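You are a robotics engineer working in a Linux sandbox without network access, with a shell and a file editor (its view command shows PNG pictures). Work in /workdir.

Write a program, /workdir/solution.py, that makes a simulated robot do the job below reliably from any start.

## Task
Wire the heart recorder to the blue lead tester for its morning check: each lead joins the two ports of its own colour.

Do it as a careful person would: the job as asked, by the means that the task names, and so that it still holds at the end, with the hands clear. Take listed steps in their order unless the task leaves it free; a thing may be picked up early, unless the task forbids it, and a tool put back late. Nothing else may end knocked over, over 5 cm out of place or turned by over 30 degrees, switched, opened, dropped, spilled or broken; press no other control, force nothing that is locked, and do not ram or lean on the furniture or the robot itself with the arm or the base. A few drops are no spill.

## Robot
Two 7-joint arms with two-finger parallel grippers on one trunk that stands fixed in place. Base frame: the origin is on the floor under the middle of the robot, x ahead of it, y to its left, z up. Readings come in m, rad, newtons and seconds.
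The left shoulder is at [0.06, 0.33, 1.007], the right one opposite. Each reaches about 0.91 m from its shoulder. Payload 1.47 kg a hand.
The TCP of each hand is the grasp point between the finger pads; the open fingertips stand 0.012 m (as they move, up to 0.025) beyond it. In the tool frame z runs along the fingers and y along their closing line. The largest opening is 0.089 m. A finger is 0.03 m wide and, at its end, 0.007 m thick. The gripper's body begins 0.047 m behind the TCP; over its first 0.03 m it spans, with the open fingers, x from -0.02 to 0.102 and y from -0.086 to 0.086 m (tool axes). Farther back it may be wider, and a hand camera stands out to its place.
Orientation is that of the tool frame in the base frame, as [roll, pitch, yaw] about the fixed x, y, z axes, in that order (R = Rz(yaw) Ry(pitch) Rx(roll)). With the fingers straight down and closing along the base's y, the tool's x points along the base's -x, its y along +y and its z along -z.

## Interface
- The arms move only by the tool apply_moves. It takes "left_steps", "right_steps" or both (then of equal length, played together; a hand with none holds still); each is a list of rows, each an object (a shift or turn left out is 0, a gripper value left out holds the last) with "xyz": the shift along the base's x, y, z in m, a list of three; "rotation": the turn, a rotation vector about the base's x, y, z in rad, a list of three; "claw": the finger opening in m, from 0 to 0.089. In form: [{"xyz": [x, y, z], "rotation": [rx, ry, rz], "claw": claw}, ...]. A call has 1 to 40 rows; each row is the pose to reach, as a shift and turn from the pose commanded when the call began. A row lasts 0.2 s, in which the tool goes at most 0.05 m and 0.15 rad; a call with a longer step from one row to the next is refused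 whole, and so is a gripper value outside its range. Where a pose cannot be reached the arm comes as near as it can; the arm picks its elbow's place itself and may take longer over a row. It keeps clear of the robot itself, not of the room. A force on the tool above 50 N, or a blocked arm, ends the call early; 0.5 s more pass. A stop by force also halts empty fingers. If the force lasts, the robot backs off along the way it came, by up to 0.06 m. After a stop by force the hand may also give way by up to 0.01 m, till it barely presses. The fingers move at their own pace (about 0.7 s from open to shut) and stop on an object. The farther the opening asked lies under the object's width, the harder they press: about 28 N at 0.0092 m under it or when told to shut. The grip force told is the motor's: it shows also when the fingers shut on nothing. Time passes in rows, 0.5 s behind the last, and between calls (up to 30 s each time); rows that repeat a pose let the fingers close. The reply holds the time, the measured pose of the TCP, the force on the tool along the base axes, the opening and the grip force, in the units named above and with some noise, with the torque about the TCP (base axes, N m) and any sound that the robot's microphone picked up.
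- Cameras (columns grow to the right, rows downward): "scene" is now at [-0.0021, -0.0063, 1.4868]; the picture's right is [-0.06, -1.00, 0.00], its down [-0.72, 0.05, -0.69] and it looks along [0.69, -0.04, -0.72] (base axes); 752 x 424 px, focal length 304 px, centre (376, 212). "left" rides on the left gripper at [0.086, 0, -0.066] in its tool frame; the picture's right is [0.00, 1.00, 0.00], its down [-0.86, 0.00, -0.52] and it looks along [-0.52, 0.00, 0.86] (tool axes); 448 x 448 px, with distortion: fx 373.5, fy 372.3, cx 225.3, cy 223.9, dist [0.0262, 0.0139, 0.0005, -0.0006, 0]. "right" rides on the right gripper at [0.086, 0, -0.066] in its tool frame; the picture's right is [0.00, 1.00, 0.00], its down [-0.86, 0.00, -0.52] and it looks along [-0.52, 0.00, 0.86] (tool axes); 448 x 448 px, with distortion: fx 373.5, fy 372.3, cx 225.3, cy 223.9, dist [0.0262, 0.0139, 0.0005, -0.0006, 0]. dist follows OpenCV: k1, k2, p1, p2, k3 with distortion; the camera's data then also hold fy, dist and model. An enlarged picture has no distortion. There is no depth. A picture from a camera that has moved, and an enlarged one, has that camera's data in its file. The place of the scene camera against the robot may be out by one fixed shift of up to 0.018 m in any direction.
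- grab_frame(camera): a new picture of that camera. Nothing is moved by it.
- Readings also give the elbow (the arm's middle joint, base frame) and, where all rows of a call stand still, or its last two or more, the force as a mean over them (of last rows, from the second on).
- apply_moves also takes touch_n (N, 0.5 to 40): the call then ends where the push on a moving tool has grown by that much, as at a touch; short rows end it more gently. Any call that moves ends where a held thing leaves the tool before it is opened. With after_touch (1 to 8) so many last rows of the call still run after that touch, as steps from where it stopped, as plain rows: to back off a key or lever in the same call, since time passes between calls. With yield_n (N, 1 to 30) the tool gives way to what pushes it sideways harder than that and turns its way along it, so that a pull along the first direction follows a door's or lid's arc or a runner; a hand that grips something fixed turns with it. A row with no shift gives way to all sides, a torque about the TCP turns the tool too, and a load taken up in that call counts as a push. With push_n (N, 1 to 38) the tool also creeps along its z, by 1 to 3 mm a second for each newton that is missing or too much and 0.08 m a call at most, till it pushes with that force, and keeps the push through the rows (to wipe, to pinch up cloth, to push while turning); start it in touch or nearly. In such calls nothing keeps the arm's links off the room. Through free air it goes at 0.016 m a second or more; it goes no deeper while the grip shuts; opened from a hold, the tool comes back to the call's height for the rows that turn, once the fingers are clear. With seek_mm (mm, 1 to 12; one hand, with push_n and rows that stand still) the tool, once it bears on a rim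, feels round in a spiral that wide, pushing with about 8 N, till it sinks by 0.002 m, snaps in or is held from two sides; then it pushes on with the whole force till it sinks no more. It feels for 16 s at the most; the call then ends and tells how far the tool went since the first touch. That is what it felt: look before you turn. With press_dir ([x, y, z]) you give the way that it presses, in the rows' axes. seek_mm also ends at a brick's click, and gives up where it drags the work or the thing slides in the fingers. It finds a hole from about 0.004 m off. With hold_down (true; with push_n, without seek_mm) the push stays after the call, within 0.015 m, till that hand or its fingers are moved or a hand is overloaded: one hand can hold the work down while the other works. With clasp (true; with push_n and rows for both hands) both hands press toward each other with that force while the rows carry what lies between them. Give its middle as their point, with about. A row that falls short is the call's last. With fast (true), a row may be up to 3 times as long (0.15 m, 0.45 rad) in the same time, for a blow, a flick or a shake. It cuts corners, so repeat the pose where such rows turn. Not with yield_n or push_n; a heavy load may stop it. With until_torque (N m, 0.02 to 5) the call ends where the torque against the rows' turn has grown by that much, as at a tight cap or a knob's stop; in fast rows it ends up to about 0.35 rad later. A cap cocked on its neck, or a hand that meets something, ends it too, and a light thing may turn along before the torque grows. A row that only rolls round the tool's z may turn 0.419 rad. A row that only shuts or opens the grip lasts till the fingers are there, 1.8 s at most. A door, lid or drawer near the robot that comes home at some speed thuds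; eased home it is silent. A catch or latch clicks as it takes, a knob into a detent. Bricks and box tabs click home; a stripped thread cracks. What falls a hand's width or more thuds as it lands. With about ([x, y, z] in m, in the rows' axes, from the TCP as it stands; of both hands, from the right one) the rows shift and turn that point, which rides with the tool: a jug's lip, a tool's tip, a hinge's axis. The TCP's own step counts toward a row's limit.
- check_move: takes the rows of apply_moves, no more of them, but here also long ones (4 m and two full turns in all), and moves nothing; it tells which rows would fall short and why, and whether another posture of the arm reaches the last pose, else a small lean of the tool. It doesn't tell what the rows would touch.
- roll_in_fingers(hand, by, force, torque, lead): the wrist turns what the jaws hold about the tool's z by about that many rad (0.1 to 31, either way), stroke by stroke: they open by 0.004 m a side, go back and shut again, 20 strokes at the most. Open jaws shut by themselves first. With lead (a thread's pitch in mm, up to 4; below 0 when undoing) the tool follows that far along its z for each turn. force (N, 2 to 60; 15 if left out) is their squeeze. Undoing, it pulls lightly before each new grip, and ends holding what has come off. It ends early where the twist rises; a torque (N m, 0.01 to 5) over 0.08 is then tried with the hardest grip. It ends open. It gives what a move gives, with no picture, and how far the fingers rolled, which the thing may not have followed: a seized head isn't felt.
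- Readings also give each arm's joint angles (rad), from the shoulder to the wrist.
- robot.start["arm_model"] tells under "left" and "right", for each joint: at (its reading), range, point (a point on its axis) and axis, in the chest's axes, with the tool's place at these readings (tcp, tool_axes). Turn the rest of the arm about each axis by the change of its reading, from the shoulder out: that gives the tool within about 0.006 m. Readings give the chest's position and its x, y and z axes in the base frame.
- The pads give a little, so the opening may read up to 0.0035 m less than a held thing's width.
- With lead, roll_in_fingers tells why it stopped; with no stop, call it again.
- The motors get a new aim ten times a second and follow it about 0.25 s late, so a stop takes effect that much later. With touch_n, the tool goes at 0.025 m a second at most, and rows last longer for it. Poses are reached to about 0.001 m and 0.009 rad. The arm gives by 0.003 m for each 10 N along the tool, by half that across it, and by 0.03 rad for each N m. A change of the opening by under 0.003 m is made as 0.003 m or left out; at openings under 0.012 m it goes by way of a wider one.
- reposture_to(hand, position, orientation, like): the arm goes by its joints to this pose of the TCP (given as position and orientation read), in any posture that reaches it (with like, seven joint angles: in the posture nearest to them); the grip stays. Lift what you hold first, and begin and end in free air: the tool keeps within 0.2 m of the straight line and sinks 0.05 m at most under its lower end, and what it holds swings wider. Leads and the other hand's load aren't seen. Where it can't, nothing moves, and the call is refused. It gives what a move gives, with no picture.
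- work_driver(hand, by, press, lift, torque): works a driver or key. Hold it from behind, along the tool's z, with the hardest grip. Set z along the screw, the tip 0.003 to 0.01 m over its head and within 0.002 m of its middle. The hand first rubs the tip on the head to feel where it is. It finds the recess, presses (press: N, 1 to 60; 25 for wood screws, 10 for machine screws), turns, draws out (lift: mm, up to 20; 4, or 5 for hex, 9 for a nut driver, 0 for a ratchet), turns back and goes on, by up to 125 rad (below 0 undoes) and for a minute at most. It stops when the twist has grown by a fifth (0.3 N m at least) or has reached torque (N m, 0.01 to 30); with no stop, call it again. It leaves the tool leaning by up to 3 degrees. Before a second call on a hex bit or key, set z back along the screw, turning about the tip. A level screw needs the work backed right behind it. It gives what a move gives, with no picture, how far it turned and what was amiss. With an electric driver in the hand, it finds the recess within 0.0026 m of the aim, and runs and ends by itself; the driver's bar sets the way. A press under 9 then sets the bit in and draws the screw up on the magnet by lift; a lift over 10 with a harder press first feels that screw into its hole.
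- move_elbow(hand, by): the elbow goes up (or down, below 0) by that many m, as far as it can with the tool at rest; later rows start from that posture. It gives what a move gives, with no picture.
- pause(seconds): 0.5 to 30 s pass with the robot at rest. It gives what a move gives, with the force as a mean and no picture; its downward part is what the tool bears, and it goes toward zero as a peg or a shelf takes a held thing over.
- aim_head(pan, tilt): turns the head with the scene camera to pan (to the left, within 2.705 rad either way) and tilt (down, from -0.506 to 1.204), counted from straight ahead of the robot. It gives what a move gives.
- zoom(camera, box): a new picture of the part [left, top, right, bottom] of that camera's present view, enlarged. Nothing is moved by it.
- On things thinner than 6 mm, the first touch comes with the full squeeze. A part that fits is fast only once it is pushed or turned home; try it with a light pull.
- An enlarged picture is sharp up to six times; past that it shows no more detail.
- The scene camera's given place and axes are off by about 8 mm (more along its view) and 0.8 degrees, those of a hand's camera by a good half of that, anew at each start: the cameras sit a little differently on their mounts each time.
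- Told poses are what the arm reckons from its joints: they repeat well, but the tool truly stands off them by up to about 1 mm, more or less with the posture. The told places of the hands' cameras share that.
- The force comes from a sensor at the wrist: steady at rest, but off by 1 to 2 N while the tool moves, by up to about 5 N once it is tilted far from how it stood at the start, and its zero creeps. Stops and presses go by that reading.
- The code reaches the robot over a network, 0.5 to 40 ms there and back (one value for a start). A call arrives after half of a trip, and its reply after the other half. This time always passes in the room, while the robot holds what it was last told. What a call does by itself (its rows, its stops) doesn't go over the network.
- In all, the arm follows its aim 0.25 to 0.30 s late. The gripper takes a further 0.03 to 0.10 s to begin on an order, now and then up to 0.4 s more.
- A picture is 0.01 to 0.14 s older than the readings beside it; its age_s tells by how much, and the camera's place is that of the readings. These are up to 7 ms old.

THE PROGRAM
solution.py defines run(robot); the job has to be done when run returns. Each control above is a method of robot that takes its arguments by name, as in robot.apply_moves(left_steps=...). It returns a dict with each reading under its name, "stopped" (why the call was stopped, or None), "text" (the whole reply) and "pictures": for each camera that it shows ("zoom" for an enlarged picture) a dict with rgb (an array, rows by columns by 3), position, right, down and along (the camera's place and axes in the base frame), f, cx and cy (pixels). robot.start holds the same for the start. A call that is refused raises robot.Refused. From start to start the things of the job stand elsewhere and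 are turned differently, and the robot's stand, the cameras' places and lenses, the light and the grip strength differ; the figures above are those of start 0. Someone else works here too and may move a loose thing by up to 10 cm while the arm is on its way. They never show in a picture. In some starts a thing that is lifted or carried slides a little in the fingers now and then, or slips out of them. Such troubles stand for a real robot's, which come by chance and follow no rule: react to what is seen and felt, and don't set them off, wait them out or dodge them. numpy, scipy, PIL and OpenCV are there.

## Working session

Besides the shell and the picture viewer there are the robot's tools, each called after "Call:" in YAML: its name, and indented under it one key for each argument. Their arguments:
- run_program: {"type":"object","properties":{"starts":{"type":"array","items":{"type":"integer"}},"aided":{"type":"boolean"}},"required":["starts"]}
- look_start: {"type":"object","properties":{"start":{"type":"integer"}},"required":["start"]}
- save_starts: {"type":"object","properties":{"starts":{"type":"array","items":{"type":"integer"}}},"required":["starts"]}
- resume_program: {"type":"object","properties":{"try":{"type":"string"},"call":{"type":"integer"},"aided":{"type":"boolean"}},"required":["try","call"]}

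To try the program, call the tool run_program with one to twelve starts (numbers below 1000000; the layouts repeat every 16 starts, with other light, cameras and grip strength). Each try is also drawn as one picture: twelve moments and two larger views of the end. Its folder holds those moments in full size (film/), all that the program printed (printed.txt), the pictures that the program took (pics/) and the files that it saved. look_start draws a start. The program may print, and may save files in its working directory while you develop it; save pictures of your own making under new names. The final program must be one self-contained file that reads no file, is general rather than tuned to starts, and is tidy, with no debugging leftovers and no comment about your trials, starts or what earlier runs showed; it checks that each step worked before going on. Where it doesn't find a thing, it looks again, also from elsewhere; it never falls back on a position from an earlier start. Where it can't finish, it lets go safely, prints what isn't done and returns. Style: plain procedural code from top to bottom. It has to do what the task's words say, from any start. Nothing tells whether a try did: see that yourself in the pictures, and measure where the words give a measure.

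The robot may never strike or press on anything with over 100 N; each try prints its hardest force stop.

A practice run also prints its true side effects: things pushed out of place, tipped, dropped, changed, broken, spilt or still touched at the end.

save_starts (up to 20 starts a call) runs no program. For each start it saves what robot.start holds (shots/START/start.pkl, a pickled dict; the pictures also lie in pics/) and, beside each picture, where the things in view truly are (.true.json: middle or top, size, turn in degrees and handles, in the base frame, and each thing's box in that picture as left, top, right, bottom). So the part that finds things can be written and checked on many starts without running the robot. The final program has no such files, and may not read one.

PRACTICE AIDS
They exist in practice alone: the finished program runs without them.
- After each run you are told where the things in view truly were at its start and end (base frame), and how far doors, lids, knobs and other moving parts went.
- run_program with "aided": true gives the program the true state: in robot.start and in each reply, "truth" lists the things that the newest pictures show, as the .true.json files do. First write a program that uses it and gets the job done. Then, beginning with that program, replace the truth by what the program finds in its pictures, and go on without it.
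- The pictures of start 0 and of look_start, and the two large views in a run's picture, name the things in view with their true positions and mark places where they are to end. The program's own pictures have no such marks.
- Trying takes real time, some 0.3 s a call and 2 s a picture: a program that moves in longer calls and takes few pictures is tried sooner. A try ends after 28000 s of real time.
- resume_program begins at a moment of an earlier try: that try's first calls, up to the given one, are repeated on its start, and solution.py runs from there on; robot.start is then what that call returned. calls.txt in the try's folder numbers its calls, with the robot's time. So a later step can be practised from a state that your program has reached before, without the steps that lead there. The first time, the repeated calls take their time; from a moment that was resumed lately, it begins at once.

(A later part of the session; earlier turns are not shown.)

```bash
cd /workdir; cut -c1-220 runs/048_start14036/log.txt | head -220
```

```text
> find_panels #3 t=11.6
  pic 5
  pic 7
  pic 9
  pic 13
  pic 15
< find_panels True
  state [3.0841, 0.5469, -1.1439, -6.021, -6.6382, -11.0084] 0.7405 [{score:0.9317, middle:[0.6809, 0.0066, 0.7825], heading:0.0131, name:recorder}, {score:0.9423, middle:[0.7513, -0.2007, 0.7825], heading:-0.4130, name:
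> survey #15 t=27.0
  pic 18
  pic 20
  pic 23
< survey 3
> feel_bench #23 t=38.8
  = touch_down 0.7395 d=-0.0010
  = touch_down 0.7399 d=-0.0006
< feel_bench True
  state [3.0842, 0.6703, -0.3521, -6.021, -6.6382, -11.0084] 0.7397 [{score:0.9317, middle:[0.6809, 0.0066, 0.7817], heading:0.0131, name:recorder}, {score:0.9423, middle:[0.7513, -0.2007, 0.7817], heading:-0.4130, name:
= front_edge 0.5041
> survey #33 t=64.2
  pic 37
  pic 39
  pic 42
< survey 3
= loose_plugs [{colour:green, middle:[0.55, 0.0215, 0.7457], heading:1.6486, score:0.7683, radius:0.0060}, {colour:white, middle:[0.5828, -0.1867, 0.7457], heading:-1.4252, score:0.7399, radius:0.0060}, {colour:black, mi
= next_plug [{colour:red, middle:[0.6287, 0.0302, 0.7457], heading:1.7910, score:0.6991, radius:0.0060}, False]
> see_to_plug #42 t=75.0
  > look_closely {colour:red, middle:[0.6287, 0.0302, 0.7457], heading:1.7910, score:0.6991, radius:0.0060} #42 t=75.0
    pic 45
  < look_closely {colour:red, middle:[0.6291, 0.0283, 0.7457], heading:1.7877, score:0.7604, radius:0.0060}
  > take_hold {position:[0.6259, 0.0316, 0.7684], heading:-0.7954, lean:0.6981, opening:0.0361, pinch:[0.6291, 0.0283, 0.7397], radius:0.0060, backwards:True, clutter:0.0000, cost:22.6496} #45 t=85.6
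    rise F0 [-0.4, -0.4, -0.3] |  ho-0.007 dj0.07 F[-0.4, -0.6, -0.2]
    !! high hop 3 True [0.6277, 0.0071, 0.8717]
    rise F0 [-0.5, -0.1, -0.1] |  ho-0.006 dj0.09 F[-0.5, 0.2, -0.1]
    !! high hop 3 True [0.6268, 0.0193, 0.8725]
    rise F0 [-0.1, 0.6, 0.3] |  ho0.117 dj0.29 F[-0.2, 0.7, -0.1]
    !! high hop 4 True [0.6259, 0.0316, 0.8734]
    = touch_down 0.7408 d=0.0012
  < take_hold loose
    hang 0.0259 gap 0.0127
    joints [0.83, 0.96, -0.09, 1.28, -0.74, 1.04, 2.0]
  > lay_down #61 t=123.3
    > carry [0.5415, -0.0407, 0.7684] -1.5577 #61 t=123.3
      haul [0.5415, -0.0407, 0.8247] -1.5577 F0 [0.3, 0.6, 0.2] |  ho0.176 dj0.20 F[0.6, 0.7, 0.5] |  ho0.151 dj0.03 F[0.8, 1.1, 0.3]
    < carry True
    > put_down #66 t=134.1
      = touch_down 0.7440 d=0.0043
      > let_go #69 t=140.2
        rise F0 [0.7, 0.3, 0.4] |  ho0.159 dj0.03 F[0.7, 0.5, 0.5] |  ho0.157 dj0.01 F[0.9, 0.4, 0.4]
      < let_go None
    < put_down None
  < lay_down None
< see_to_plug None
> survey #73 t=149.2
  pic 77
  pic 79
  pic 82
< survey 3
= loose_plugs [{colour:green, middle:[0.5508, 0.0214, 0.7457], heading:1.6424, score:0.7736, radius:0.0060}, {colour:green, middle:[0.5721, -0.3658, 0.7457], heading:-1.4965, score:0.7714, radius:0.0060}, {colour:white, 
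> survey #82 t=160.2
  pic 85
  pic 87
  pic 89
  pic 92
  pic 94
  pic 97
< survey 6
= loose_plugs [{colour:red, middle:[0.5357, -0.0373, 0.7457], heading:1.9998, score:0.8262, radius:0.0060}, {colour:green, middle:[0.5498, 0.0225, 0.7457], heading:1.6317, score:0.7821, radius:0.0060}, {colour:white, mid
= next_plug [{colour:red, middle:[0.5357, -0.0373, 0.7457], heading:1.9998, score:0.8262, radius:0.0060}, False]
> see_to_plug #97 t=177.5
  > look_closely {colour:red, middle:[0.5357, -0.0373, 0.7457], heading:1.9998, score:0.8262, radius:0.0060} #97 t=177.5
    rise F0 [-0.4, 0.3, -0.6]
    !! high hop 2 True [0.5357, -0.0723, 0.8707]
    pic 101
  < look_closely {colour:red, middle:[0.5357, -0.0385, 0.7457], heading:1.9883, score:0.8269, radius:0.0060}
  > take_hold {position:[0.5402, -0.0486, 0.7684], heading:1.9883, lean:0.6981, opening:0.0190, pinch:[0.5383, -0.0445, 0.7397], radius:0.0060, backwards:False, clutter:0.0180, cost:0.0180} #101 t=198.2
    = touch_down 0.7404 d=0.0007
  < take_hold firm
    hang 0.0233 gap 0.0124
    joints [0.24, 0.66, 0.08, 1.79, 0.82, 0.97, -2.27]
  > plug_in #108 t=214.4
    > face_port #108 t=214.4
      > carry [0.5927, -0.0575, 0.805] 0.0131 #108 t=214.4
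        !! detour #113 [0.5812, -0.0587, 0.8246] [0.5812, 0.0613, 0.8246]
        !! big tuck #114 2 [0.5812, 0.0613, 0.8246] [0.18, 0.89, 0.89, 1.7, 1.43, -0.7, -1.63] [0.91, 0.58, -0.26, 2.07, 0.09, -0.18, 0.15]
        haul [0.5927, -0.0575, 0.8247] 0.0131 F0 [-0.2, -0.8, -0.3] |  ho-0.003 dj0.02 F[-0.2, -0.7, -0.3] |  ho0.016 dj0.51 F[-0.5, -0.1, -0.4] |  ho0.089 dj1.87 F[-0.5, -0.1, -0.3] |  ho0.153 dj0.26 F[-0.6, 0.2, -0.1] 
      < carry True
      pic 121
      = refit_panel [red, green, black] {score:0.9317, middle:[0.6803, 0.0068, 0.7817], heading:0.0165, name:recorder}
      pic 124
      = refit_panel [red, green, black] {score:0.9317, middle:[0.6804, 0.006, 0.7817], heading:0.0176, name:recorder}
    < face_port True
    > find_hole #124 t=243.7
      press 3.5 lim 6.0 -> [-1.5, 5.4, -0.2] -1.5:-3.8,-0.2,-0.2
      press 4.0 lim 1.5 -> [2.5, -0.3, -0.0] 1.4:-0.9,0.8,-0.8 2.5:-2.3,1.0,-1.8
    < find_hole -0.0015
    press 11.5 lim 4.5 -> [5.7, -0.4, -0.0] 3.8:-2.5,-0.0,-2.2 5.7:-2.5,0.6,-1.4
    regrip [0] [1.0, -0.1, -9.7] push 11.5
    > push_home #137 t=260.0
      !! #145 apply_moves [0.6497, -0.0577, 0.7958] [-7.8, 1.0, -1.1] 0.0124 None ['heard: snap']
      press 11.5 lim 12.0 -> [7.2, -0.1, -9.2] 1.2:-3.3,-0.5,0.2 2.1:-5.6,-0.0,-0.4 3.1:-7.8,-0.1,0.1 3.8:-9.6,-0.4,-0.4 5.6:-7.7,0.8,-2.1 7.2:-7.8,0.3,-1.1
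      twist -> [8.0, -0.1, -9.3] [-9.7, 0.1, -0.6] 0.0124 True
      > let_go #147 t=279.2
        rise F0 [-0.5, 0.4, -0.1] |  ho0.117 dj0.21 F[-0.4, 0.5, -0.1] |  ho0.106 dj0.02 F[-0.1, 0.6, -0.2]
      < let_go None
    < push_home None
  < plug_in True
    aim [-0.1133, -0.003] joints [1.31, 0.45, -0.88, 2.06, -0.09, 0.17, 0.66]
< see_to_plug None
> survey #152 t=288.3
  pic 155
  pic 157
  pic 160
< survey 3
= loose_plugs [{colour:green, middle:[0.5727, -0.3666, 0.7457], heading:-1.4971, score:0.7705, radius:0.0060}, {colour:green, middle:[0.5492, 0.0229, 0.7457], heading:1.6307, score:0.7528, radius:0.0060}, {colour:white, 
= next_plug [{colour:green, middle:[0.5492, 0.0229, 0.7457], heading:1.6307, score:0.7528, radius:0.0060}, False]
> see_to_plug #160 t=297.5
  > look_closely {colour:green, middle:[0.5492, 0.0229, 0.7457], heading:1.6307, score:0.7528, radius:0.0060} #160 t=297.5
    rise F0 [-0.6, -0.3, -0.4]
    !! high hop 2 True [0.5492, -0.0121, 0.8707]
    pic 164
  < look_closely {colour:green, middle:[0.5501, 0.0205, 0.7457], heading:1.6466, score:0.8164, radius:0.0060}
  > take_hold {position:[0.5509, 0.0094, 0.7684], heading:1.6466, lean:0.6981, opening:0.0190, pinch:[0.5506, 0.0139, 0.7397], radius:0.0060, backwards:False, clutter:1.1801, cost:1.1801} #164 t=310.8
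    = touch_down 0.7419 d=0.0022
  < take_hold loose
    hang 0.0235 gap 0.0124
    joints [0.13, 0.66, 0.36, 1.89, 0.91, 0.57, -2.01]
  > lay_down #171 t=324.4
    > carry [0.5767, 0.0696, 0.7684] 1.5884 #171 t=324.4
      haul [0.5767, 0.0696, 0.8247] 1.5884 F0 [-0.8, -0.7, -0.9] |  ho0.034 dj0.16 F[-0.8, -0.9, -0.6]
    < carry True
    > put_down #175 t=333.2
      = touch_down 0.7429 d=0.0032
      > let_go #178 t=339.2
        rise F0 [-0.4, -0.7, -0.4] |  ho0.002 dj0.01 F[-0.5, -0.6, -0.6] |  ho-0.002 dj0.02 F[-0.5, -0.5, -0.5]
      < let_go None
    < put_down None
  < lay_down None
< see_to_plug None
> survey #182 t=348.3
  pic 186
  pic 188
  pic 190
< survey 3
= loose_plugs [{colour:green, middle:[0.5671, -0.3048, 0.7457], heading:-1.4693, score:0.7374, radius:0.0060}, {colour:green, middle:[0.5761, 0.0808, 0.7457], heading:1.5783, score:0.7306, radius:0.0060}, {colour:white, 
= next_plug [{colour:green, middle:[0.5761, 0.0808, 0.7457], heading:1.5783, score:0.7306, radius:0.0060}, False]
> see_to_plug #190 t=358.3
  > look_closely {colour:green, middle:[0.5761, 0.0808, 0.7457], heading:1.5783, score:0.7306, radius:0.0060} #190 t=358.3
    rise F0 [-0.7, -0.3, -0.6]
    !! high hop 2 True [0.5761, 0.0458, 0.8707]
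    pic 194
  < look_closely {colour:green, middle:[0.5762, 0.0805, 0.7457], heading:1.5799, score:0.8406, radius:0.0060}
  > take_hold {position:[0.5763, 0.0693, 0.7684], heading:1.5799, lean:0.6981, opening:0.0190, pinch:[0.5762, 0.0739, 0.7397], radius:0.0060, backwards:False, clutter:0.0142, cost:0.0142} #194 t=371.5
    = touch_down 0.7408 d=0.0011
  < take_hold firm
    hang 0.0234 gap 0.012
    joints [0.1, 0.82, 0.52, 1.74, 0.63, 0.44, -1.71]
  > plug_in #201 t=385.4
    > face_port #201 t=385.4
      > carry [0.5918, -0.0166, 0.8051] 0.0176 #201 t=385.4
        haul [0.5918, -0.0166, 0.8247] 0.0176 F0 [-0.7, -0.7, -0.7] |  ho0.008 dj0.17 F[-0.7, -0.3, -0.7] |  ho0.027 dj0.90 F[-0.6, 0.2, -0.7] |  ho0.109 dj0.82 F[-0.8, 0.7, -0.7] |  ho0.223 dj1.42 F[-0.4, 0.7, -0.5]
      < carry True
      pic 212
      = refit_panel [red, green, black, white] {score:0.9317, middle:[0.681, 0.0062, 0.7817], heading:0.0166, name:recorder}
      pic 215
      = refit_panel [red, green, black, white] {score:0.9317, middle:[0.6808, 0.0058, 0.7817], heading:0.0176, name:recorder}
    < face_port True
    > find_hole #215 t=405.1
      press 3.5 lim 6.0 -> [-1.2, 5.9, -0.3] -1.2:-2.8,0.4,-1.6
      press 4.0 lim 1.8 -> [1.5, 0.1, -0.4] 0.3:-1.7,0.8,-2.0 1.5:-3.1,0.5,-1.2 1.5:-3.4,0.3,-0.9
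    < find_hole -0.0012
    press 11.5 lim 4.8 -> [5.1, -0.0, 0.2] 2.8:-5.1,0.0,-0.3 4.6:-4.6,0.4,-1.3 4.7:-8.5,-0.3,0.1 5.1:-9.2,-0.0,-0.9
    regrip [0] [1.1, -0.5, -9.9] push 11.5
    > push_home #231 t=425.0
      press 11.5 lim 12.1 -> [2.7, -0.6, -9.2] 1.2:-3.3,-0.1,0.5 1.5:-7.1,-1.0,0.7 1.9:-9.2,-0.5,0.2 2.3:-10.3,-0.5,-0.8 2.7:-11.8,0.2,-0.7
      twist -> [5.0, -0.4, -9.3] [-8.8, 0.3, -0.2] 0.012 False
      !! #240 apply_moves [0.6496, -0.016, 0.7958] [-9.7, 0.6, -1.0] 0.012 None ['heard: snap']
      twist -> [7.4, -0.3, -9.3] [-9.1, 0.1, -0.6] 0.012 True
      twist -> [7.6, -0.2, -9.0] [-11.3, -0.3, 0.2] 0.012 True
      > let_go #242 t=460.0
        rise F0 [-0.1, 0.1, -0.6] |  ho0.114 dj0.37 F[-0.3, 0.3, -0.5] |  ho0.119 dj0.09 F[-0.2, 0.4, -0.4]
      < let_go None
    < push_home None
  < plug_in True
    aim [-0.0582, -0.1224] joints [1.28, 0.48, -0.81, 1.97, -0.2, 0.23, 0.8]
< see_to_plug None
> survey #247 t=469.3
  pic 250
  pic 252
  pic 254
< survey 3
= loose_plugs [{colour:green, middle:[0.5668, -0.3108, 0.7457], heading:-1.3739, score:0.7675, radius:0.0060}, {colour:white, middle:[0.5807, -0.1847, 0.7457], heading:-1.4393, score:0.7257, radius:0.0060}, {colour:red, 
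= next_plug [{colour:white, middle:[0.5323, 0.1997, 0.7457], heading:1.6972, score:0.3064, radius:0.0060}, False]
> see_to_plug #254 t=475.9
  > look_closely {colour:white, middle:[0.5323, 0.1997, 0.7457], heading:1.6972, score:0.3064, radius:0.0060} #254 t=475.9
    rise F0 [-0.5, 0.2, -0.5]
    !! high hop 2 True [0.5235, 0.0072, 0.9105]
    pic 259
  < look_closely {colour:white, middle:[0.5333, 0.1991, 0.7457], heading:1.7076, score:0.4503, radius:0.0060}
  > take_hold {position:[0.5348, 0.1881, 0.7684], heading:1.7076, lean:0.6981, opening:0.0190, pinch:[0.5342, 0.1926, 0.7397], radius:0.0060, backwards:False, clutter:0.0000, cost:0.0000} #259 t=490.2
    = touch_down 0.7406 d=0.0009
  < take_hold firm
    hang 0.0234 gap 0.0124
    joints [0.41, 0.92, 0.41, 1.51, 0.65, 0.49, -1.63]
  > plug_in #266 t=505.1
    > face_port #266 t=505.1
      > carry [0.5907, 0.0672, 0.8051] 0.0176 #266 t=505.1
        haul [0.5907, 0.0672, 0.8247] 0.0176 F0 [0.0, -0.6, -0.5] |  ho0.087 dj0.55 F[-0.4, -0.3, -0.7] |  ho0.102 dj0.46 F[-0.7, 0.3, -0.5] |  ho0.179 dj0.68 F[-0.1, 0.3, -0.6] |  ho0.221 dj0.83 F[-0.3, 0.6, -0.2]
      < carry True
      pic 277
      = refit_panel [green, black, white] {score:0.9317, middle:[0.6814, 0.0059, 0.7817], heading:0.0158, name:recorder}
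      pic 280
      = refit_panel [black, white] {score:0.9317, middle:[0.6817, 0.006, 0.7817], heading:0.0164, name:recorder}
    < face_port True
    > find_hole #280 t=525.1
      press 3.5 lim 6.0 -> [0.4, 6.4, 0.6] 0.4:-3.7,-0.6,0.0
      press 4.0 lim 3.4 -> [3.9, -0.7, -0.0] 2.7:-0.5,0.1,-0.7 3.9:-2.6,-0.2,-1.5
    < find_hole 0.0004
    press 11.5 lim 6.4 -> [7.6, -0.5, 0.3] 4.7:-4.4,-0.7,-1.2 6.3:-4.7,-0.4,-1.2 7.6:-4.8,0.1,-1.3
    regrip [0] [2.1, -2.3, -10.1] push 11.5
```

View /workdir/runs/048_start14036/film.png

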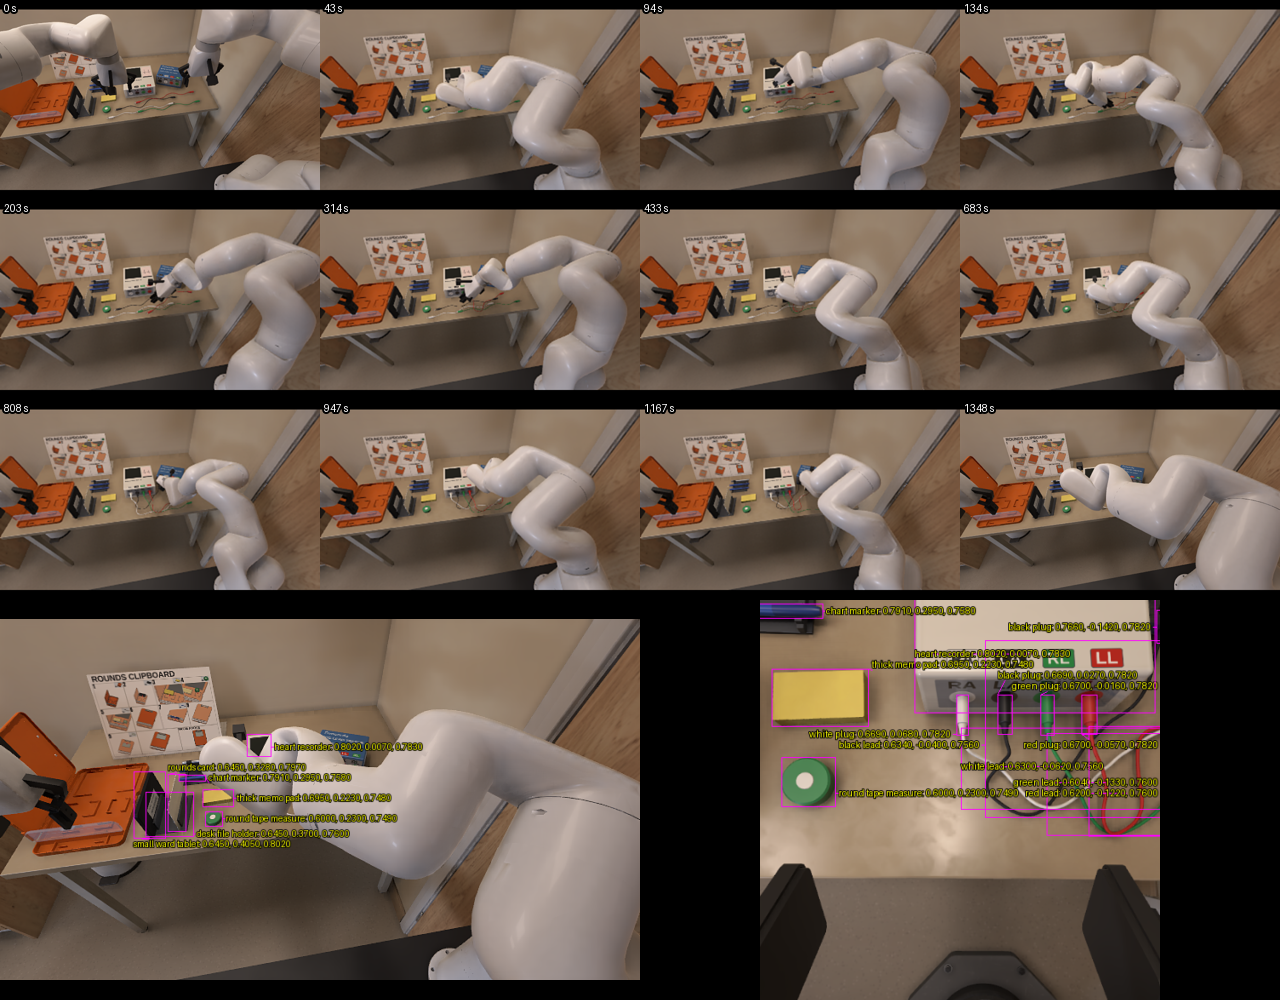

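```bash
cd /workdir; sed -n 830,1100p solution.py
```

```text
def clearance(job, points):
    return min(distance_to(box, points) for box in obstacles(job))


def tries_at(job, place, reach=0.012):
    """How often a go at this place, or at each of these, has come to nothing."""
    return sum(np.linalg.norm((place - tried)[..., :2], axis=-1) < reach for tried in job["tried"])


def plan_grasp(job, thing, twist, lean):
    """A grasp of a plug or of a stretch of cable, with the hand turned by `twist` against it.

    The cost grows with all that is in the way; from 100 on, the hand doesn't fit.
    """
    heading = (thing["heading"] + twist + np.pi) % (2 * np.pi) - np.pi
    axis, beside, _ = level_axes(thing["heading"]).T
    ahead, left, _ = level_axes(heading).T
    radius, backwards = thing["radius"], np.cos(twist) < 0
    square = radius == PLUG_RADIUS and np.cos(twist) > 0.9 and lean == LEAN
    pinch = np.r_[thing["middle"][:2], job["bench"]] - square * PINCH_BACK * axis
    position = pinch - leaning(heading, lean) @ FINGER_CORNER
    opening = 2 * (radius / abs(np.cos(twist)) + 2 * radius * abs(np.tan(twist)) + 0.0035)
    room = clearance(job, position + hand_points(opening) @ leaning(heading, lean).T)
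    flat = 0.01 * (lean == STEEP_LEAN)
    ground = grid(pinch + flat * ahead, steps(ahead, 0.007 + flat, 0.001), steps(left, opening / 2 + 0.008, 0.001))
    under_fingers = np.abs((ground - pinch) @ beside) > radius + 0.002
    clutter = np.maximum(clutter_at(thing["bench"], ground, thing["colour"])[under_fingers] - 0.3, 0).sum() / 8
    cost = (min(clutter, 8 + clutter / 4) + 5 * abs(np.sin(twist)) + 6 * (not square) + 14 * backwards + 2 * (lean != LEAN)
            + 150 * thing["span"] + 15 * min(tries_at(job, pinch), 3) + 300 * max(0, 0.012 - room) + 100 * (room < 0.003))
    return {"position": position, "heading": heading, "lean": lean, "opening": opening, "pinch": pinch, "radius": radius,
            "span": thing["span"], "backwards": backwards, "square": square, "clutter": clutter, "cost": cost}


def square_grasps(job, plug):
    return [plan_grasp(job, plug, twist, LEAN) for twist in SQUARE_TWISTS]


def all_grasps(job, thing):
    """Grasps from behind and from the front; a plug may also be taken steeply."""
    leans = [LEAN, LOW_LEAN] + [STEEP_LEAN] * (thing["radius"] == PLUG_RADIUS)
    return [plan_grasp(job, thing, twist + turn, lean) for twist in TWISTS for turn in (0, np.pi) for lean in leans]


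def cable_grasps(job, benches, plug):
    """Grasps on the cable behind a plug; those on a coarser map cost more."""
    return [dict(grasp, cost=grasp["cost"] + 4000 * bench["step"])
            for bench in benches for stretch in stretches_behind(job, benches, bench, plug) for grasp in all_grasps(job, stretch)]


def best_grasp(job, grasps):
    """The cheapest of these grasps that fits and is within the arm's reach, or None."""
    for grasp in sorted(grasps, key=lambda grasp: grasp["cost"])[:60]:
        if grasp["cost"] < 100 and can_sink_to(job, grasp["position"], grasp["heading"], grasp["lean"]):
            return grasp
    return None


def finger_reach(opening):
    """How far the fingers reach along the tool's z, less than when they hold a plug: they draw back as they open."""
    return -0.013 * (opening ** 2 - (2 * PLUG_RADIUS) ** 2) / WIDE_OPEN ** 2


def touch_down(job, depth):
    """Sink slowly till the fingers touch. Gives the height of their tips, or None if nothing was felt."""
    if nudge(job, -depth * UP, step=0.0015, touch_n=2.5):
        return None
    position, tool = tool_pose(job)
    return position[2] + tool[2] @ (FINGER_CORNER + [0, 0, finger_reach(held_width(job))])


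def bare_places(job, benches):
    """Places for the hand to touch the bench at, the barest first: clear of the devices, in reach and well apart."""
    spots = [(clutter_at(bench, grid(spot, steps([1, 0, 0], 0.012, 0.001), steps([0, 1, 0], 0.018, 0.001))).sum(), spot)
             for panel in job["panels"] for bench in benches
             for spot in grid(panel["middle"] - level_axes(panel["heading"])[:, 0] * 0.09, steps([1, 0, 0], 0.04, 0.01),
                              steps([0, 1, 0], 0.06, 0.01)).reshape(-1, 3)]
    places = []
    for _, spot in sorted(spots, key=lambda entry: entry[0])[:300]:
        place = np.r_[spot[:2], job["bench"] + FINGER_DROP]
        if (len(places) < 5 and all(np.linalg.norm(place - other) > 0.035 for other in places)
                and clearance(job, place + hand_points(0.02) @ leaning(0).T) > 0.02 and can_sink_to(job, place, 0)):
            places.append(place)
    return places


def feel_bench(job, benches):
    """Touch the bench till two places agree on its height. All that the camera saw stands higher or lower by what this shows."""
    set_claw(job, 2 * PLUG_RADIUS)
    heights = []
    for place in bare_places(job, benches):
        if travel(job, place + HOVER * UP, 0):
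            height = touch_down(job, 0.04) if nudge(job, (0.02 - HOVER) * UP, touch_n=3) else None
            nudge(job, HOVER * UP)
            heights = sorted(heights + [height] * (height is not None))
        if len(heights) > 1 and heights[1] - heights[0] < 0.0015:
            break
    else:
        return False
    lift = np.mean(heights[:2]) - job["bench"]
    job["bench"] += lift
    job["mount"][:3] += lift * UP @ benches[0]["view"]["axes"]
    for panel in job["panels"]:
        panel["middle"][2] += lift
    return True


def held_width(job):
    return job["reply"]["right_finger_gap"]


def take_hold(job, grasp):
    """Pinch a plug or a cable where it lies. Gives "firm" for a hold fit to plug with, "loose" for a lesser one, or None."""
    axes = leaning(grasp["heading"], grasp["lean"])
    set_claw(job, grasp["opening"])
    if not travel(job, grasp["position"] + HOVER * UP, grasp["heading"], grasp["lean"]):
        return None
    if not glide(job, grasp["position"] + 0.018 * UP, axes, touch_n=4):
        return None
    glide(job, grasp["position"] + 0.016 * UP, axes, rest=1)
    height = touch_down(job, 0.022)
    if height is None or height > job["bench"] + 0.009:
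        return None
    on_bench = height < job["bench"] + (0.003 if grasp["clutter"] < 0.5 else 0.002)
    nudge(job, (finger_reach(grasp["opening"]) * axes[2, 2] + 0.0008) * UP)
    set_claw(job, 0)
    job["hang"] = tool_pose(job)[0][2] - height - PLUG_RADIUS
    if on_bench and grasp["radius"] == PLUG_RADIUS and held_width(job) > PLUG_WIDTHS[1]:
        on_bench = False
        set_claw(job, grasp["opening"])
        nudge(job, 0.0035 * UP)
        set_claw(job, 0)
    if held_width(job) < max(EMPTY_GAP, 2 * grasp["radius"] - 0.006):
        return None
    return "firm" if on_bench and grasp["square"] and holds_plug(job) else "loose"


def holds_plug(job):
    return PLUG_WIDTHS[0] < held_width(job) < PLUG_WIDTHS[1]


def shake_off(job):
    """Let a cable that has caught in the fingers slide off: open wide, point down as far as the arm can, and shake."""
    (here, tool), heading = tool_pose(job), hand_heading(job)
    set_claw(job, WIDE_OPEN)
    for lean in np.radians([0, 10, 20, 30]):
        if in_reach(job, here, heading, lean) and follow(job, joint_angles(job), here, leaning(heading, lean)) is not None:
            glide(job, here, leaning(heading, lean), touch_n=TAUT)
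            break
    play(job, [{"xyz": (side * 0.015 * tool[:, 1]).tolist()} for side in (1, -1, 1, -1, 0)])
    glide(job, here, tool, touch_n=TAUT)


def let_go(job):
    """Open a little, draw the fingers out from under any cable and rise. If a lead holds the hand down, slacken it and shake it off."""
    set_claw(job, max(held_width(job), 2 * PLUG_RADIUS) + 0.008)
    nudge(job, tool_pose(job)[1] @ [0.005, 0, -0.031], touch_n=TAUT)
    for _ in range(5):
        if rise(job):
            return
        here, tool = tool_pose(job)
        slacker = here + 0.06 * job["pull"] / max(np.linalg.norm(job["pull"]), 1)
        if glide(job, np.r_[slacker[:2], job["bench"] + SAFE_HEIGHT], tool, touch_n=TAUT):
            shake_off(job)
    raise RuntimeError("a lead hangs on the hand")


def carry(job, position, heading):
    """Draw what is held out from under any cable, lift it clear of all in the way and take it to above a pose. Tells if it got there."""
    (here, tool), start, width = tool_pose(job), hand_heading(job), held_width(job)
    body = np.vstack([hand_points(2 * PLUG_RADIUS), steps([1, 0, 0], 0.045, 0.005) @ leaning(0) - FINGER_DROP * UP @ leaning(0)])
    for height in job["bench"] + np.array([0.085, 0.10, SAFE_HEIGHT]):
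        path = [np.r_[(here + part * (position - here))[:2], height] + body @ leaning(start + part * (heading - start)).T
                for part in np.linspace(0, 1, 9)]
        if clearance(job, np.vstack(path)) > 0.012:
            break
    back = 0.002 * UP - 0.016 * level_axes(start)[:, 0]
    if here[2] < job["bench"] + FINGER_DROP + 0.01 and clearance(job, here + back + hand_points(width) @ tool.T) > 0.003:
        nudge(job, back, touch_n=TAUT)
    return (nudge(job, (height - tool_pose(job)[0][2]) * UP, step=0.01, touch_n=TAUT) and held_width(job) > width / 2
            and haul(job, np.r_[position[:2], height], heading) and held_width(job) > width / 2)


def spot_costs(job, benches, plug, spots, heading):
    """How bad each spot is for this plug to lie on: among cables, with its own cable over another plug, or tried before."""
    axis, beside, _ = level_axes(heading).T
    ground = spots[:, None] + grid(-PINCH_BACK * axis, steps(axis, 0.02, 0.002), steps(beside, 0.02, 0.002)).reshape(-1, 3)
    costs = 30 * np.min([clutter_at(bench, ground, plug["colour"]).mean(1) for bench in benches], axis=0)
    trail = spots[:, None] + steps(axis, 0.07, 0.01) - 0.04 * axis
    for other in job["plugs"]:
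        if other["colour"] != plug["colour"]:
            costs += 3 * np.clip(2 - np.linalg.norm(trail - other["middle"], axis=-1).min(1) / 0.015, 0, 1)
    return costs + 2 * tries_at(job, spots - PINCH_BACK * axis, 0.02)


def lay_choices(job, benches, plug, grasp):
    """Where to lay the held end of a lead, the best first: on a bare spot, a little outward of its port.

    Gives each as the plug's spot and heading, and as the hand's place and heading.
    """
    panel = panel_for(job, plug)
    side, (ahead, left, _) = outward(job, panel), level_axes(panel["heading"]).T
    origin = np.r_[panel["middle"][:2], job["bench"] + PLUG_RADIUS]
    goal = max(side * (plug["middle"] - origin) @ left + 0.02, side * (port_place(panel, plug["colour"]) - origin) @ left + 0.045)
    spots = grid(origin - 0.11 * ahead + 0.03 * side * left, steps(ahead, 0.045, 0.0075), steps(left, 0.11, 0.01)).reshape(-1, 3)
    detours = 15 * np.abs(side * (spots - origin) @ left - goal) + 5 * np.abs((spots - plug["middle"]) @ ahead)
    choices = []
    for turn, awkward in ((40, 0), (65, 0), (90, 0), (15, 2), (105, 2), (120, 4)):
        heading = panel["heading"] + side * np.radians(turn)
        hand = heading - side * np.pi * grasp["backwards"]
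        pinches = spots - grasp["span"] * level_axes(heading)[:, 0] - PLUG_RADIUS * UP
        strain = np.maximum(np.linalg.norm(pinches - lead_root(job, plug["colour"]), axis=1) + grasp["span"] - SLACK_SPAN, 0)
        costs = spot_costs(job, benches, plug, spots, heading) + detours + 80 * strain + awkward + 0.5 * abs(hand - grasp["heading"])
        for cost, spot, pinch, place in zip(costs, spots, pinches, pinches - leaning(hand) @ FINGER_CORNER):
            if spot[0] > job["edge"] + 0.035 and pinch[0] > job["edge"] + 0.02:
                choices.append((cost, spot, heading, place, hand))
    return [choice[1:] for choice in sorted(choices, key=lambda choice: choice[0])]


def lay_down(job, benches, plug, grasp):
    """Lay the held end of a lead where the hand gets to now, and can take its plug squarely afterwards."""
    out_of_reach = []
    for spot, heading, position, hand in lay_choices(job, benches, plug, grasp):
        if any(way == heading and np.linalg.norm(place - spot) < 0.018 for place, way in out_of_reach):
            continue
        later = np.r_[spot[:2], job["bench"] + FINGER_DROP] - BODY_AHEAD * level_axes(heading)[:, 0]
        if all(clearance(job, place + hand_points(0.02) @ leaning(way).T) > 0.015 for place, way in ((position, hand), (later, heading))):
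            if can_sink_to(job, position, hand) and can_sink_to(job, later, heading):
                carry(job, position, hand)
                break
            out_of_reach.append((spot, heading))
    put_down(job)


def draw_along(job, plug, grasp):
    """Draw a cable that is held far from its plug away from there and to the front, without stretching it from its root."""
    root, pinch = lead_root(job, plug["colour"]), grasp["pinch"]
    pinches = grid(pinch, steps([1, 0, 0], 0.14, 0.02), steps([0, 1, 0], 0.14, 0.02)).reshape(-1, 3)
    pinches = pinches[(pinches[:, 0] > job["edge"] + 0.025) & (pinches[:, 0] < between_panels(job)[0] - 0.08)]
    pulls = np.linalg.norm(pinches - plug["middle"], axis=1) - np.linalg.norm(pinch - plug["middle"])
    strain = np.maximum(np.linalg.norm(pinches - root, axis=1) - max(SLACK_SPAN - grasp["span"], np.linalg.norm(pinch - root)), 0)
    costs = np.abs(pulls - 0.09) + 5 * strain + 0.4 * pinches[:, 0]
    for goal, hand in itertools.product(pinches[np.argsort(costs)[:30]], (grasp["heading"], grasp["heading"] / 3)):
        position = goal - leaning(hand) @ FINGER_CORNER
        if clearance(job, position + hand_points(0.02) @ leaning(hand).T) > 0.015 and can_sink_to(job, position, hand):
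            carry(job, position, hand)
            break
    put_down(job)


def put_down(job):
    """Sink till what is held or the fingers rest on something, and let go."""
    here, tool = tool_pose(job)
    place = off_wall(job, np.r_[here[:2], job["bench"] + FINGER_DROP], tool)
    if held_width(job) > EMPTY_GAP and place is not None:
        if glide(job, place + 0.015 * UP, tool, step=0.004, touch_n=4):
            touch_down(job, 0.016)
        nudge(job, 0.001 * UP)
    let_go(job)


# ---------------------------------------------------------------- plugging in

def port_axes(job, panel):
    """Columns: into the port, to the left and up, as the hand has them when it is rolled about the pin."""
    return level_axes(panel["heading"]) @ Rotation.from_euler("x", job["roll"]).as_matrix()


def pin_place(job, panel, colour):
    """The tip of the held pin from the middle of a port, in those axes."""
    tcp = (tool_pose(job)[0] - port_place(panel, colour)) @ port_axes(job, panel)
    return tcp + [BODY_AHEAD + PIN_TIP, 0, -job["hang"]]
```

```bash
cd /workdir; sed -n 1100,1453p solution.py
```

```text
    return tcp + [BODY_AHEAD + PIN_TIP, 0, -job["hang"]]


def pose_for_pin(job, panel, colour, pin):
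    axes = port_axes(job, panel)
    return port_place(panel, colour) + axes @ (np.array(pin) - [BODY_AHEAD + PIN_TIP, 0, -job["hang"]]), axes @ leaning(0)


def move_pin(job, panel, colour, pin, **options):
    return glide(job, *pose_for_pin(job, panel, colour, pin), **options)


def before_port(job, distance):
    """A place of the pin on the way to its port. A rolled hand comes in from the free side."""
    return -distance, -0.7 * distance * job["roll"], 0


def room_beside(job, panel, position, axes):
    """How far the hand stays from the other device at this pose."""
    other = next(other for other in job["panels"] if other is not panel)
    return distance_to(device_box(other), position + hand_points(2 * PLUG_RADIUS) @ axes.T)


def roll_for(job, panel, colour):
    """How far the hand has to roll about the pin, away from the other device, to pass that on the way to this port."""
    for roll in -outward(job, panel) * np.radians([0, 10, 20, 30, 38]):
        rolled = dict(job, roll=roll)
        pins = (before_port(rolled, 0.04), (-0.012, 0, 0), (0.002, 0, -0.009))
        if min(room_beside(job, panel, *pose_for_pin(rolled, panel, colour, pin)) for pin in pins) > 0.015:
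            break
    return roll


def push_felt(job, panel):
    return (job["zero force"] - felt_force(job)) @ level_axes(panel["heading"])[:, 0]


def shift_for(job, panel, force, most=4):
    """The shift that brings the pin's push up to `most` N nearer to this force, and frees it of side loads."""
    axes = port_axes(job, panel)
    aside = (felt_force(job) - job["zero force"]) @ axes[:, 1:]
    return axes @ np.linalg.solve(STIFFNESS, np.r_[np.clip(force - push_felt(job, panel), -most, most), 0.7 * aside])


def press(job, panel, colour, force, limit):
    """Creep on till the pin pushes with this force, passes a depth or snaps home. Gives the depth reached."""
    for _ in range(10):
        if push_felt(job, panel) > force - 0.8 or pin_place(job, panel, colour)[0] > limit or job["snapped"] or not holds_plug(job):
            break
        nudge(job, shift_for(job, panel, force + 0.5), rest=2)
    return pin_place(job, panel, colour)[0]


def ease_off(job, panel):
    nudge(job, shift_for(job, panel, 0, most=30), step=0.003, rest=2)


def can_twist(job, panel, colour, turn):
    """Whether the hand has room for this turn about the pin. One to the right swings the elbow toward the wall."""
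    port, (position, tool) = port_place(panel, colour), tool_pose(job)
    about_pin = Rotation.from_rotvec(turn * level_axes(panel["heading"])[:, 0]).as_matrix()
    pose = port + about_pin @ (position - port), about_pin @ tool
    return (abs(job["roll"] + turn) < MOST_ROLL and room_beside(job, panel, *pose) > 0.002
            and (turn < 0 or follow(job, joint_angles(job), *pose) is not None))


def twist(job, panel, colour, force):
    """Twist the plug to and fro about its pin, pushing it on all the while."""
    right = next((turn for turn in np.linspace(TWIST, 0, 10) if can_twist(job, panel, colour, turn)), 0)
    left = next((turn for turn in np.linspace(TWIST + (TWIST - right) / 3, 0, 10) if can_twist(job, panel, colour, -turn)), 0)
    ahead, shift = level_axes(panel["heading"])[:, 0], shift_for(job, panel, force)
    parts = np.minimum(np.arange(1, 41) / 38, 1)
    turns = np.where(parts < 0.5, right, left) * np.sin(2 * np.pi * parts) * np.minimum(1, 4 * np.sin(np.pi * parts))
    rows = [{"xyz": (min(1, 8 * part) * shift + 0.0012 * part * ahead).tolist(), "rotation": (turn * ahead).tolist()}
            for part, turn in zip(parts, turns)]
    drift = pin_place(job, panel, colour)[1] * port_axes(job, panel)[:, 1]
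    play(job, rows, about=(port_place(panel, colour) + drift - tool_pose(job)[0]).tolist())


def work_in(job, panel, colour, force, limit, twists):
    """Push the pin on, twisting it where it sticks, till it passes a depth, drifts aside or snaps home. Gives the way it went."""
    start = pin_place(job, panel, colour)
    press(job, panel, colour, force, limit)
    for _ in range(twists):
        depth, left, _ = pin_place(job, panel, colour)
        if job["snapped"] or depth > limit or abs(left - start[1]) > MOST_DRIFT or not holds_plug(job):
            break
        twist(job, panel, colour, force)
    return pin_place(job, panel, colour) - start


def face_port(job, panel, colour):
    """Bring the held plug in front of its port, and see exactly where that is. Tells if all is ready."""
    for _ in range(3):
        job["roll"] = roll_for(job, panel, colour)
        if not carry(job, pose_for_pin(job, panel, colour, before_port(job, 0.05))[0], panel["heading"]):
            return False
        view = take_view(job)
        if not track_panel(job, [view], panel) and colour in refit_panel(job, [view], panel, colour):
            break
    else:
        return False
    if job["roll"] and not tow(job, tool_pose(job)[0], port_axes(job, panel) @ leaning(0), felt_force(job)):
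        return False
    if not move_pin(job, panel, colour, before_port(job, 0.03), step=0.005, touch_n=4):
        return False
    nudge(job, (0, 0, 0), rest=2)
    job["zero force"] = felt_force(job)
    return holds_plug(job) and colour in refit_panel(job, [take_view(job)], panel, colour)


def find_hole(job, panel, colour):
    """Feel the face beside the hole, then try spots till the pin sinks in at once. Gives the face's depth, or None.

    A pin that creeps deeper from spot to spot is only giving way in the fingers.
    """
    beside = 0.0055 * outward(job, panel)
    if not move_pin(job, panel, colour, (-0.012, beside, 0), step=0.004, touch_n=3):
        return None
    if move_pin(job, panel, colour, (0.005, beside, 0), step=0.0015, touch_n=2.5):
        return None
    face = press(job, panel, colour, 3.5, 0.006)
    spots = [np.array([left, up + left % 0.003 / 2]) for left in np.arange(-2, 3) * 0.0015 for up in np.arange(-5, 6) * 0.0015]
    spots.sort(key=lambda spot: np.linalg.norm(spot / [1, 2.2]))
    deepest = face
    for spot in spots[:13]:
        nudge(job, -0.0045 * level_axes(panel["heading"])[:, 0])
        move_pin(job, panel, colour, np.r_[face - 0.003, job["aim"] + spot], rest=1)
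        move_pin(job, panel, colour, np.r_[face + 0.001, job["aim"] + spot], step=0.002, rest=2)
        depth = press(job, panel, colour, 4, face + 0.003)
        if depth > deepest + 0.0014:
            return face
        deepest = max(deepest, depth)
        if deepest > face + 0.0014 or not holds_plug(job):
            break
    return None


def push_home(job, panel, colour):
    """With the open fingers round a plug that its port already holds: work it on till it snaps home, seat it and let go.

    Where it doesn't snap, the next push on this device is lighter if that gave way, and else harder.
    """
    job["zero force"] = felt_force(job)
    set_claw(job, 0)
    nudge(job, (0, 0, 0), rest=2)
    if holds_plug(job):
        on, aside, _ = work_in(job, panel, colour, panel["push"], pin_place(job, panel, colour)[0] + MOST_DEPTH, 14)
        if job["snapped"]:
            twist(job, panel, colour, min(panel["push"], PUSH - 2))
        else:
            panel["push"] += -1 if on > MOST_DEPTH or abs(aside) > MOST_DRIFT else 1.5
        ease_off(job, panel)
    panel["plugged"][colour] = job["snapped"]
    let_go(job)


def plug_in(job, panel, colour):
    """Put the held plug into its port. Tells if it went in; where it doesn't, back off with it.

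    Once the port holds it, the hand takes it anew, deeper and farther back, so that the fingers stay clear of the face.
    """
    if not face_port(job, panel, colour):
        return False
    job["snapped"] = False
    face = find_hole(job, panel, colour)
    hole = pin_place(job, panel, colour)[1:]
    if (face is None or np.linalg.norm(work_in(job, panel, colour, PUSH, face + 0.006, 3)[1:]) > 0.0035
            or pin_place(job, panel, colour)[0] < face + 0.0045):
        nudge(job, -0.016 * level_axes(panel["heading"])[:, 0], step=0.004)
        move_pin(job, panel, colour, before_port(job, 0.03), touch_n=TAUT)
        return False
    job["aim"] += np.clip(hole - job["aim"], -0.002, 0.002) / 3
    back = min(0.002 - pin_place(job, panel, colour)[0], -0.004)
    ease_off(job, panel)
    set_claw(job, 2 * PLUG_RADIUS + 0.007)
    nudge(job, port_axes(job, panel) @ [back, 0, -0.009], rest=2)
    push_home(job, panel, colour)
    return True


def reseat(job, panel, colour):
    """Take a plug that stands in its port but isn't home, and push it on."""
    job["tried"].append(port_place(panel, colour))
    job["hang"], job["snapped"] = FINGER_DROP - PLUG_RADIUS, False
    job["roll"] = roll_for(job, panel, colour)
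    set_claw(job, 2 * PLUG_RADIUS + 0.007)
    if travel(job, pose_for_pin(job, panel, colour, before_port(job, 0.05))[0] + 0.04 * UP, panel["heading"]):
        refit_panel(job, [take_view(job)], panel)
        way = ((-0.005, 0, 0.03), np.r_[0.002, job["aim"] - [0, 0.009]])
        if all(move_pin(job, panel, colour, pin, step=0.005, rest=2, touch_n=4) for pin in way):
            push_home(job, panel, colour)
        else:
            let_go(job)


# ---------------------------------------------------------------- the job

def end_name(job, plug):
    return plug["colour"], panel_for(job, plug)["name"]


def hindrance(job, plug, other):
    """How much harder the other plug is to take once this one is in its port, with its cable hanging inward from there."""
    panel = panel_for(job, plug)
    if other["colour"] == plug["colour"] or panel_for(job, other) is not panel:
        return 0
    before = min(grasp["cost"] for grasp in square_grasps(job, other))
    panel["plugged"][plug["colour"]] = True
    after = min(grasp["cost"] for grasp in square_grasps(job, other))
    del panel["plugged"][plug["colour"]]
    beyond = outward(job, panel) * (other["middle"] - port_place(panel, plug["colour"]))[1]
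    return min(after - before, 20) + 10 * np.clip((0.06 - beyond) / 0.04, 0, 1)


def burden(plug):
    """Up to 1, how surely another cable lies across this plug or close behind it, and would ride along to the port.

    Black counts more, since the colours beside it bleed into it.
    """
    body = {span: (plug["middle"] - span * level_axes(plug["heading"])[:, 0], plug["heading"]) for span in np.arange(-2, 5) * 0.005}
    loads = []
    for span, (point, heading) in {**body, **trace_cable(plug["bench"], plug)}.items():
        along, beside, _ = level_axes(heading).T
        shares = colours_on(plug["bench"], grid(point, steps(along, 0.002, 0.001), steps(beside, 0.001, 0.001))).min(1)
        others = np.delete((shares - shares.min(1, keepdims=True)) * [1, 1, 3, 1], COLOURS.index(plug["colour"]), axis=1)
        loads.append(np.clip((others.max() - 0.45) / 0.15, 0, 1) * np.clip((0.13 - span) / 0.07, 0, 1))
    return max(loads)


def next_plug(job):
    """The plug to see to next, and whether it is only to be laid somewhere better.

    One device is wired before the other, since moving one end of a lead shifts its loose end, and inner ports before
    outer ones. Those plugs go first that can't be taken squarely where they lie, might fall off the bench, hinder the
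    others least, lie on top and clear of cables, and gave no trouble before.
    """
    choices = []
    for plug in job["plugs"]:
        panel, grasp = panel_for(job, plug), best_grasp(job, square_grasps(job, plug))
        port, side = port_place(panel, plug["colour"]), outward(job, panel)
        cost = 3 * job["goes"].count(end_name(job, plug)) + 6 * tries_at(job, plug["middle"]) + 15 * tries_at(job, port)
        cost += 40 * max(0, 0.45 - plug["score"]) - 40 * (panel is job["device"]) - 20 * plug["middle"][0]
        cost += 40 * side * (port - panel["middle"])[1] - 15 * np.clip((job["edge"] + 0.04 - plug["middle"][0]) / 0.02, 0, 1)
        cost -= 25 * abs(roll_for(job, panel, plug["colour"]))
        if grasp is None:
            choices.append((cost - 15, plug, False))
            continue
        harms = [hindrance(job, plug, other) for other in job["plugs"]]
        cost += min(grasp["clutter"], 10) / 2 + sum(harms)
        other = job["plugs"][np.argmax(harms)]
        if max(harms) > 6 and side * (port_place(panel, other["colour"]) - port)[1] > 0 and job["goes"].count(end_name(job, other)) < 3:
            choices.append((cost, other, True))
        else:
            choices.append((cost + sum(harms), plug, False))
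    return min(choices, key=lambda choice: choice[0] + 28 * burden(choice[1]))[1:]


def move_end(job, benches, plug, grasps, aside):
    """Take an end of a lead by the best of these grasps. Plug it in if the hold is firm, or else lay it somewhere better."""
    panel, grasp = panel_for(job, plug), best_grasp(job, grasps)
    if grasp is None:
        job["tried"].append(plug["middle"])
        return
    job["lead"] = plug["colour"]
    hold = take_hold(job, grasp)
    if hold == "firm" and not aside:
        if plug_in(job, panel, plug["colour"]):
            return
        job["tried"].append(port_place(panel, plug["colour"]))
    job["tried"].append(grasp["pinch"])
    if hold is None:
        let_go(job)
    elif grasp["span"] > 0.092:
        draw_along(job, plug, grasp)
    else:
        lay_down(job, benches, plug, grasp)
    if grasp["radius"] == CABLE_RADIUS:
        shake_off(job)


def see_to_plug(job, benches, seen, aside):
    """One go at a plug: look at it closely and take it by its body, or else by its cable."""
    job["device"] = panel_for(job, seen)
    job["goes"].append(end_name(job, seen))
    plug = look_closely(job, seen)
    if plug is not None:
        move_end(job, benches, plug, all_grasps(job, plug) + cable_grasps(job, [plug["bench"]] + benches, plug), aside)
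    elif tries_at(job, seen["middle"]) % 2:
        move_end(job, benches, seen, cable_grasps(job, benches, seen), aside)
    if plug is None:
        job["tried"].append(seen["middle"])


def draw_into_view(job, benches, colour):
    """Take a lead whose plug doesn't show by the farthest stretch of its cable, and draw that into the open."""
    stretches, root = [stretch for bench in benches for stretch in find_stretches(bench, colour)], lead_root(job, colour)
    if stretches:
        end = max(stretches, key=lambda stretch: np.linalg.norm(stretch["middle"] - root))
        heading = end["heading"] + np.pi * ((end["middle"] - root) @ level_axes(end["heading"])[:, 0] < 0)
        plug = dict(end, middle=end["middle"] + 0.03 * level_axes(heading)[:, 0], heading=heading)
        move_end(job, benches, plug, cable_grasps(job, benches, plug), True)


def wire_leads(job):
    """Look, see to one plug and look again, till every port shows its plug and each has snapped home."""
    for turn in range(60):
        benches = survey(job, NEAR_STATIONS)
        views = [bench["view"] for bench in benches]
        for panel in job["panels"]:
            panel["plugged"] = {colour: home for colour, home in panel["plugged"].items() if sits_in_port(job, views, panel, colour)}
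        unseated = [(panel, colour) for panel in job["panels"] for colour, home in panel["plugged"].items()
                    if not home and tries_at(job, port_place(panel, colour), 0.02) < 5]
        if unseated:
            reseat(job, *unseated[0])
            continue
        colours = [colour for colour in COLOURS if open_panels(job, colour)]
        if not colours:
            return
        job["plugs"] = loose_plugs(job, benches)
        if len(job["plugs"]) < sum(len(open_panels(job, colour)) for colour in colours):
            benches += survey(job, FAR_STATIONS)
            job["plugs"] = loose_plugs(job, benches)
        if job["plugs"]:
            see_to_plug(job, benches, *next_plug(job))
        else:
            draw_into_view(job, benches, colours[turn % len(colours)])


def report(job):
    left_over = [f"the {colour} lead isn't {'snapped home ' * (colour in panel['plugged'])}in the {panel['name']}"
                 for panel in job["panels"] for colour in COLOURS if not panel["plugged"].get(colour)]
    print("Not done: " + "; ".join(left_over) + "." if left_over else "Done: each lead joins the two ports of its colour.")


def run(robot):
    job = {"robot": robot, "reply": robot.start, "right bound": -0.40, "mount": np.zeros(6), "bench": USUAL_BENCH,
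           "hang": FINGER_DROP - PLUG_RADIUS, "aim": np.zeros(2), "plugs": [], "tried": [], "goes": [], "device": None,
           "lead": None, "snapped": False}
    ready_arms(job)
    if not (find_panels(job) or find_panels(job)):
        print("Not done: the two rows of ports weren't found, and no lead is plugged in.")
        return
    benches = survey(job, NEAR_STATIONS)
    if not feel_bench(job, benches):
        print("Not done: the bench wasn't felt where it was seen, and no lead is plugged in.")
        return
    job["edge"] = front_edge(job, benches)
    try:
        wire_leads(job)
    except (robot.Refused, RuntimeError) as trouble:
        print(f"Stopped early: {trouble}.")
        set_claw(job, held_width(job) + 0.01)
    report(job)
```

```bash
cd /workdir; python3 - <<'E'
import ast,re,collections
s=open('solution.py').read(); t=ast.parse(s)
defs=[n.name for n in t.body if isinstance(n,ast.FunctionDef)]
consts=[x.id for n in t.body if isinstance(n,ast.Assign) for x in n.targets]
uses=collections.Counter(n.id for n in ast.walk(t) if isinstance(n,ast.Name) and isinstance(n.ctx,ast.Load))
print('unused',[d for d in defs+consts if not uses[d]])
print('dups',[d for d,c in collections.Counter(defs+consts).items() if c>1])
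for f in t.body:
    if isinstance(f,ast.FunctionDef):
        ld={n.id for n in ast.walk(f) if isinstance(n,ast.Name) and isinstance(n.ctx,ast.Load)}
        st={n.id for n in ast.walk(f) if isinstance(n,ast.Name) and isinstance(n.ctx,ast.Store)}|{a.arg for a in f.args.args}
        u=[x for x in st-ld if x!='_']
        if u: print(f.name,u)
print([l for l in s.splitlines() if re.search(r'open\(|pickle|truth|print\(|imwrite|debug|TODO|start \d|trial',l)])
print(max(len(l) for l in s.splitlines()))
E
md5sum solution.py final_v2.py
```

```text
unused ['run']
dups []
['    print("Not done: " + "; ".join(left_over) + "." if left_over else "Done: each lead joins the two ports of its colour.")', '        print("Not done: the two rows of ports weren\'t found, and no lead is plugged in.")', '        print("Not done: the bench wasn\'t felt where it was seen, and no lead is plugged in.")', '        print(f"Stopped early: {trouble}.")']
138
da0bcdc252ed24d7424e4df646e74d59  solution.py
da0bcdc252ed24d7424e4df646e74d59  final_v2.py
```

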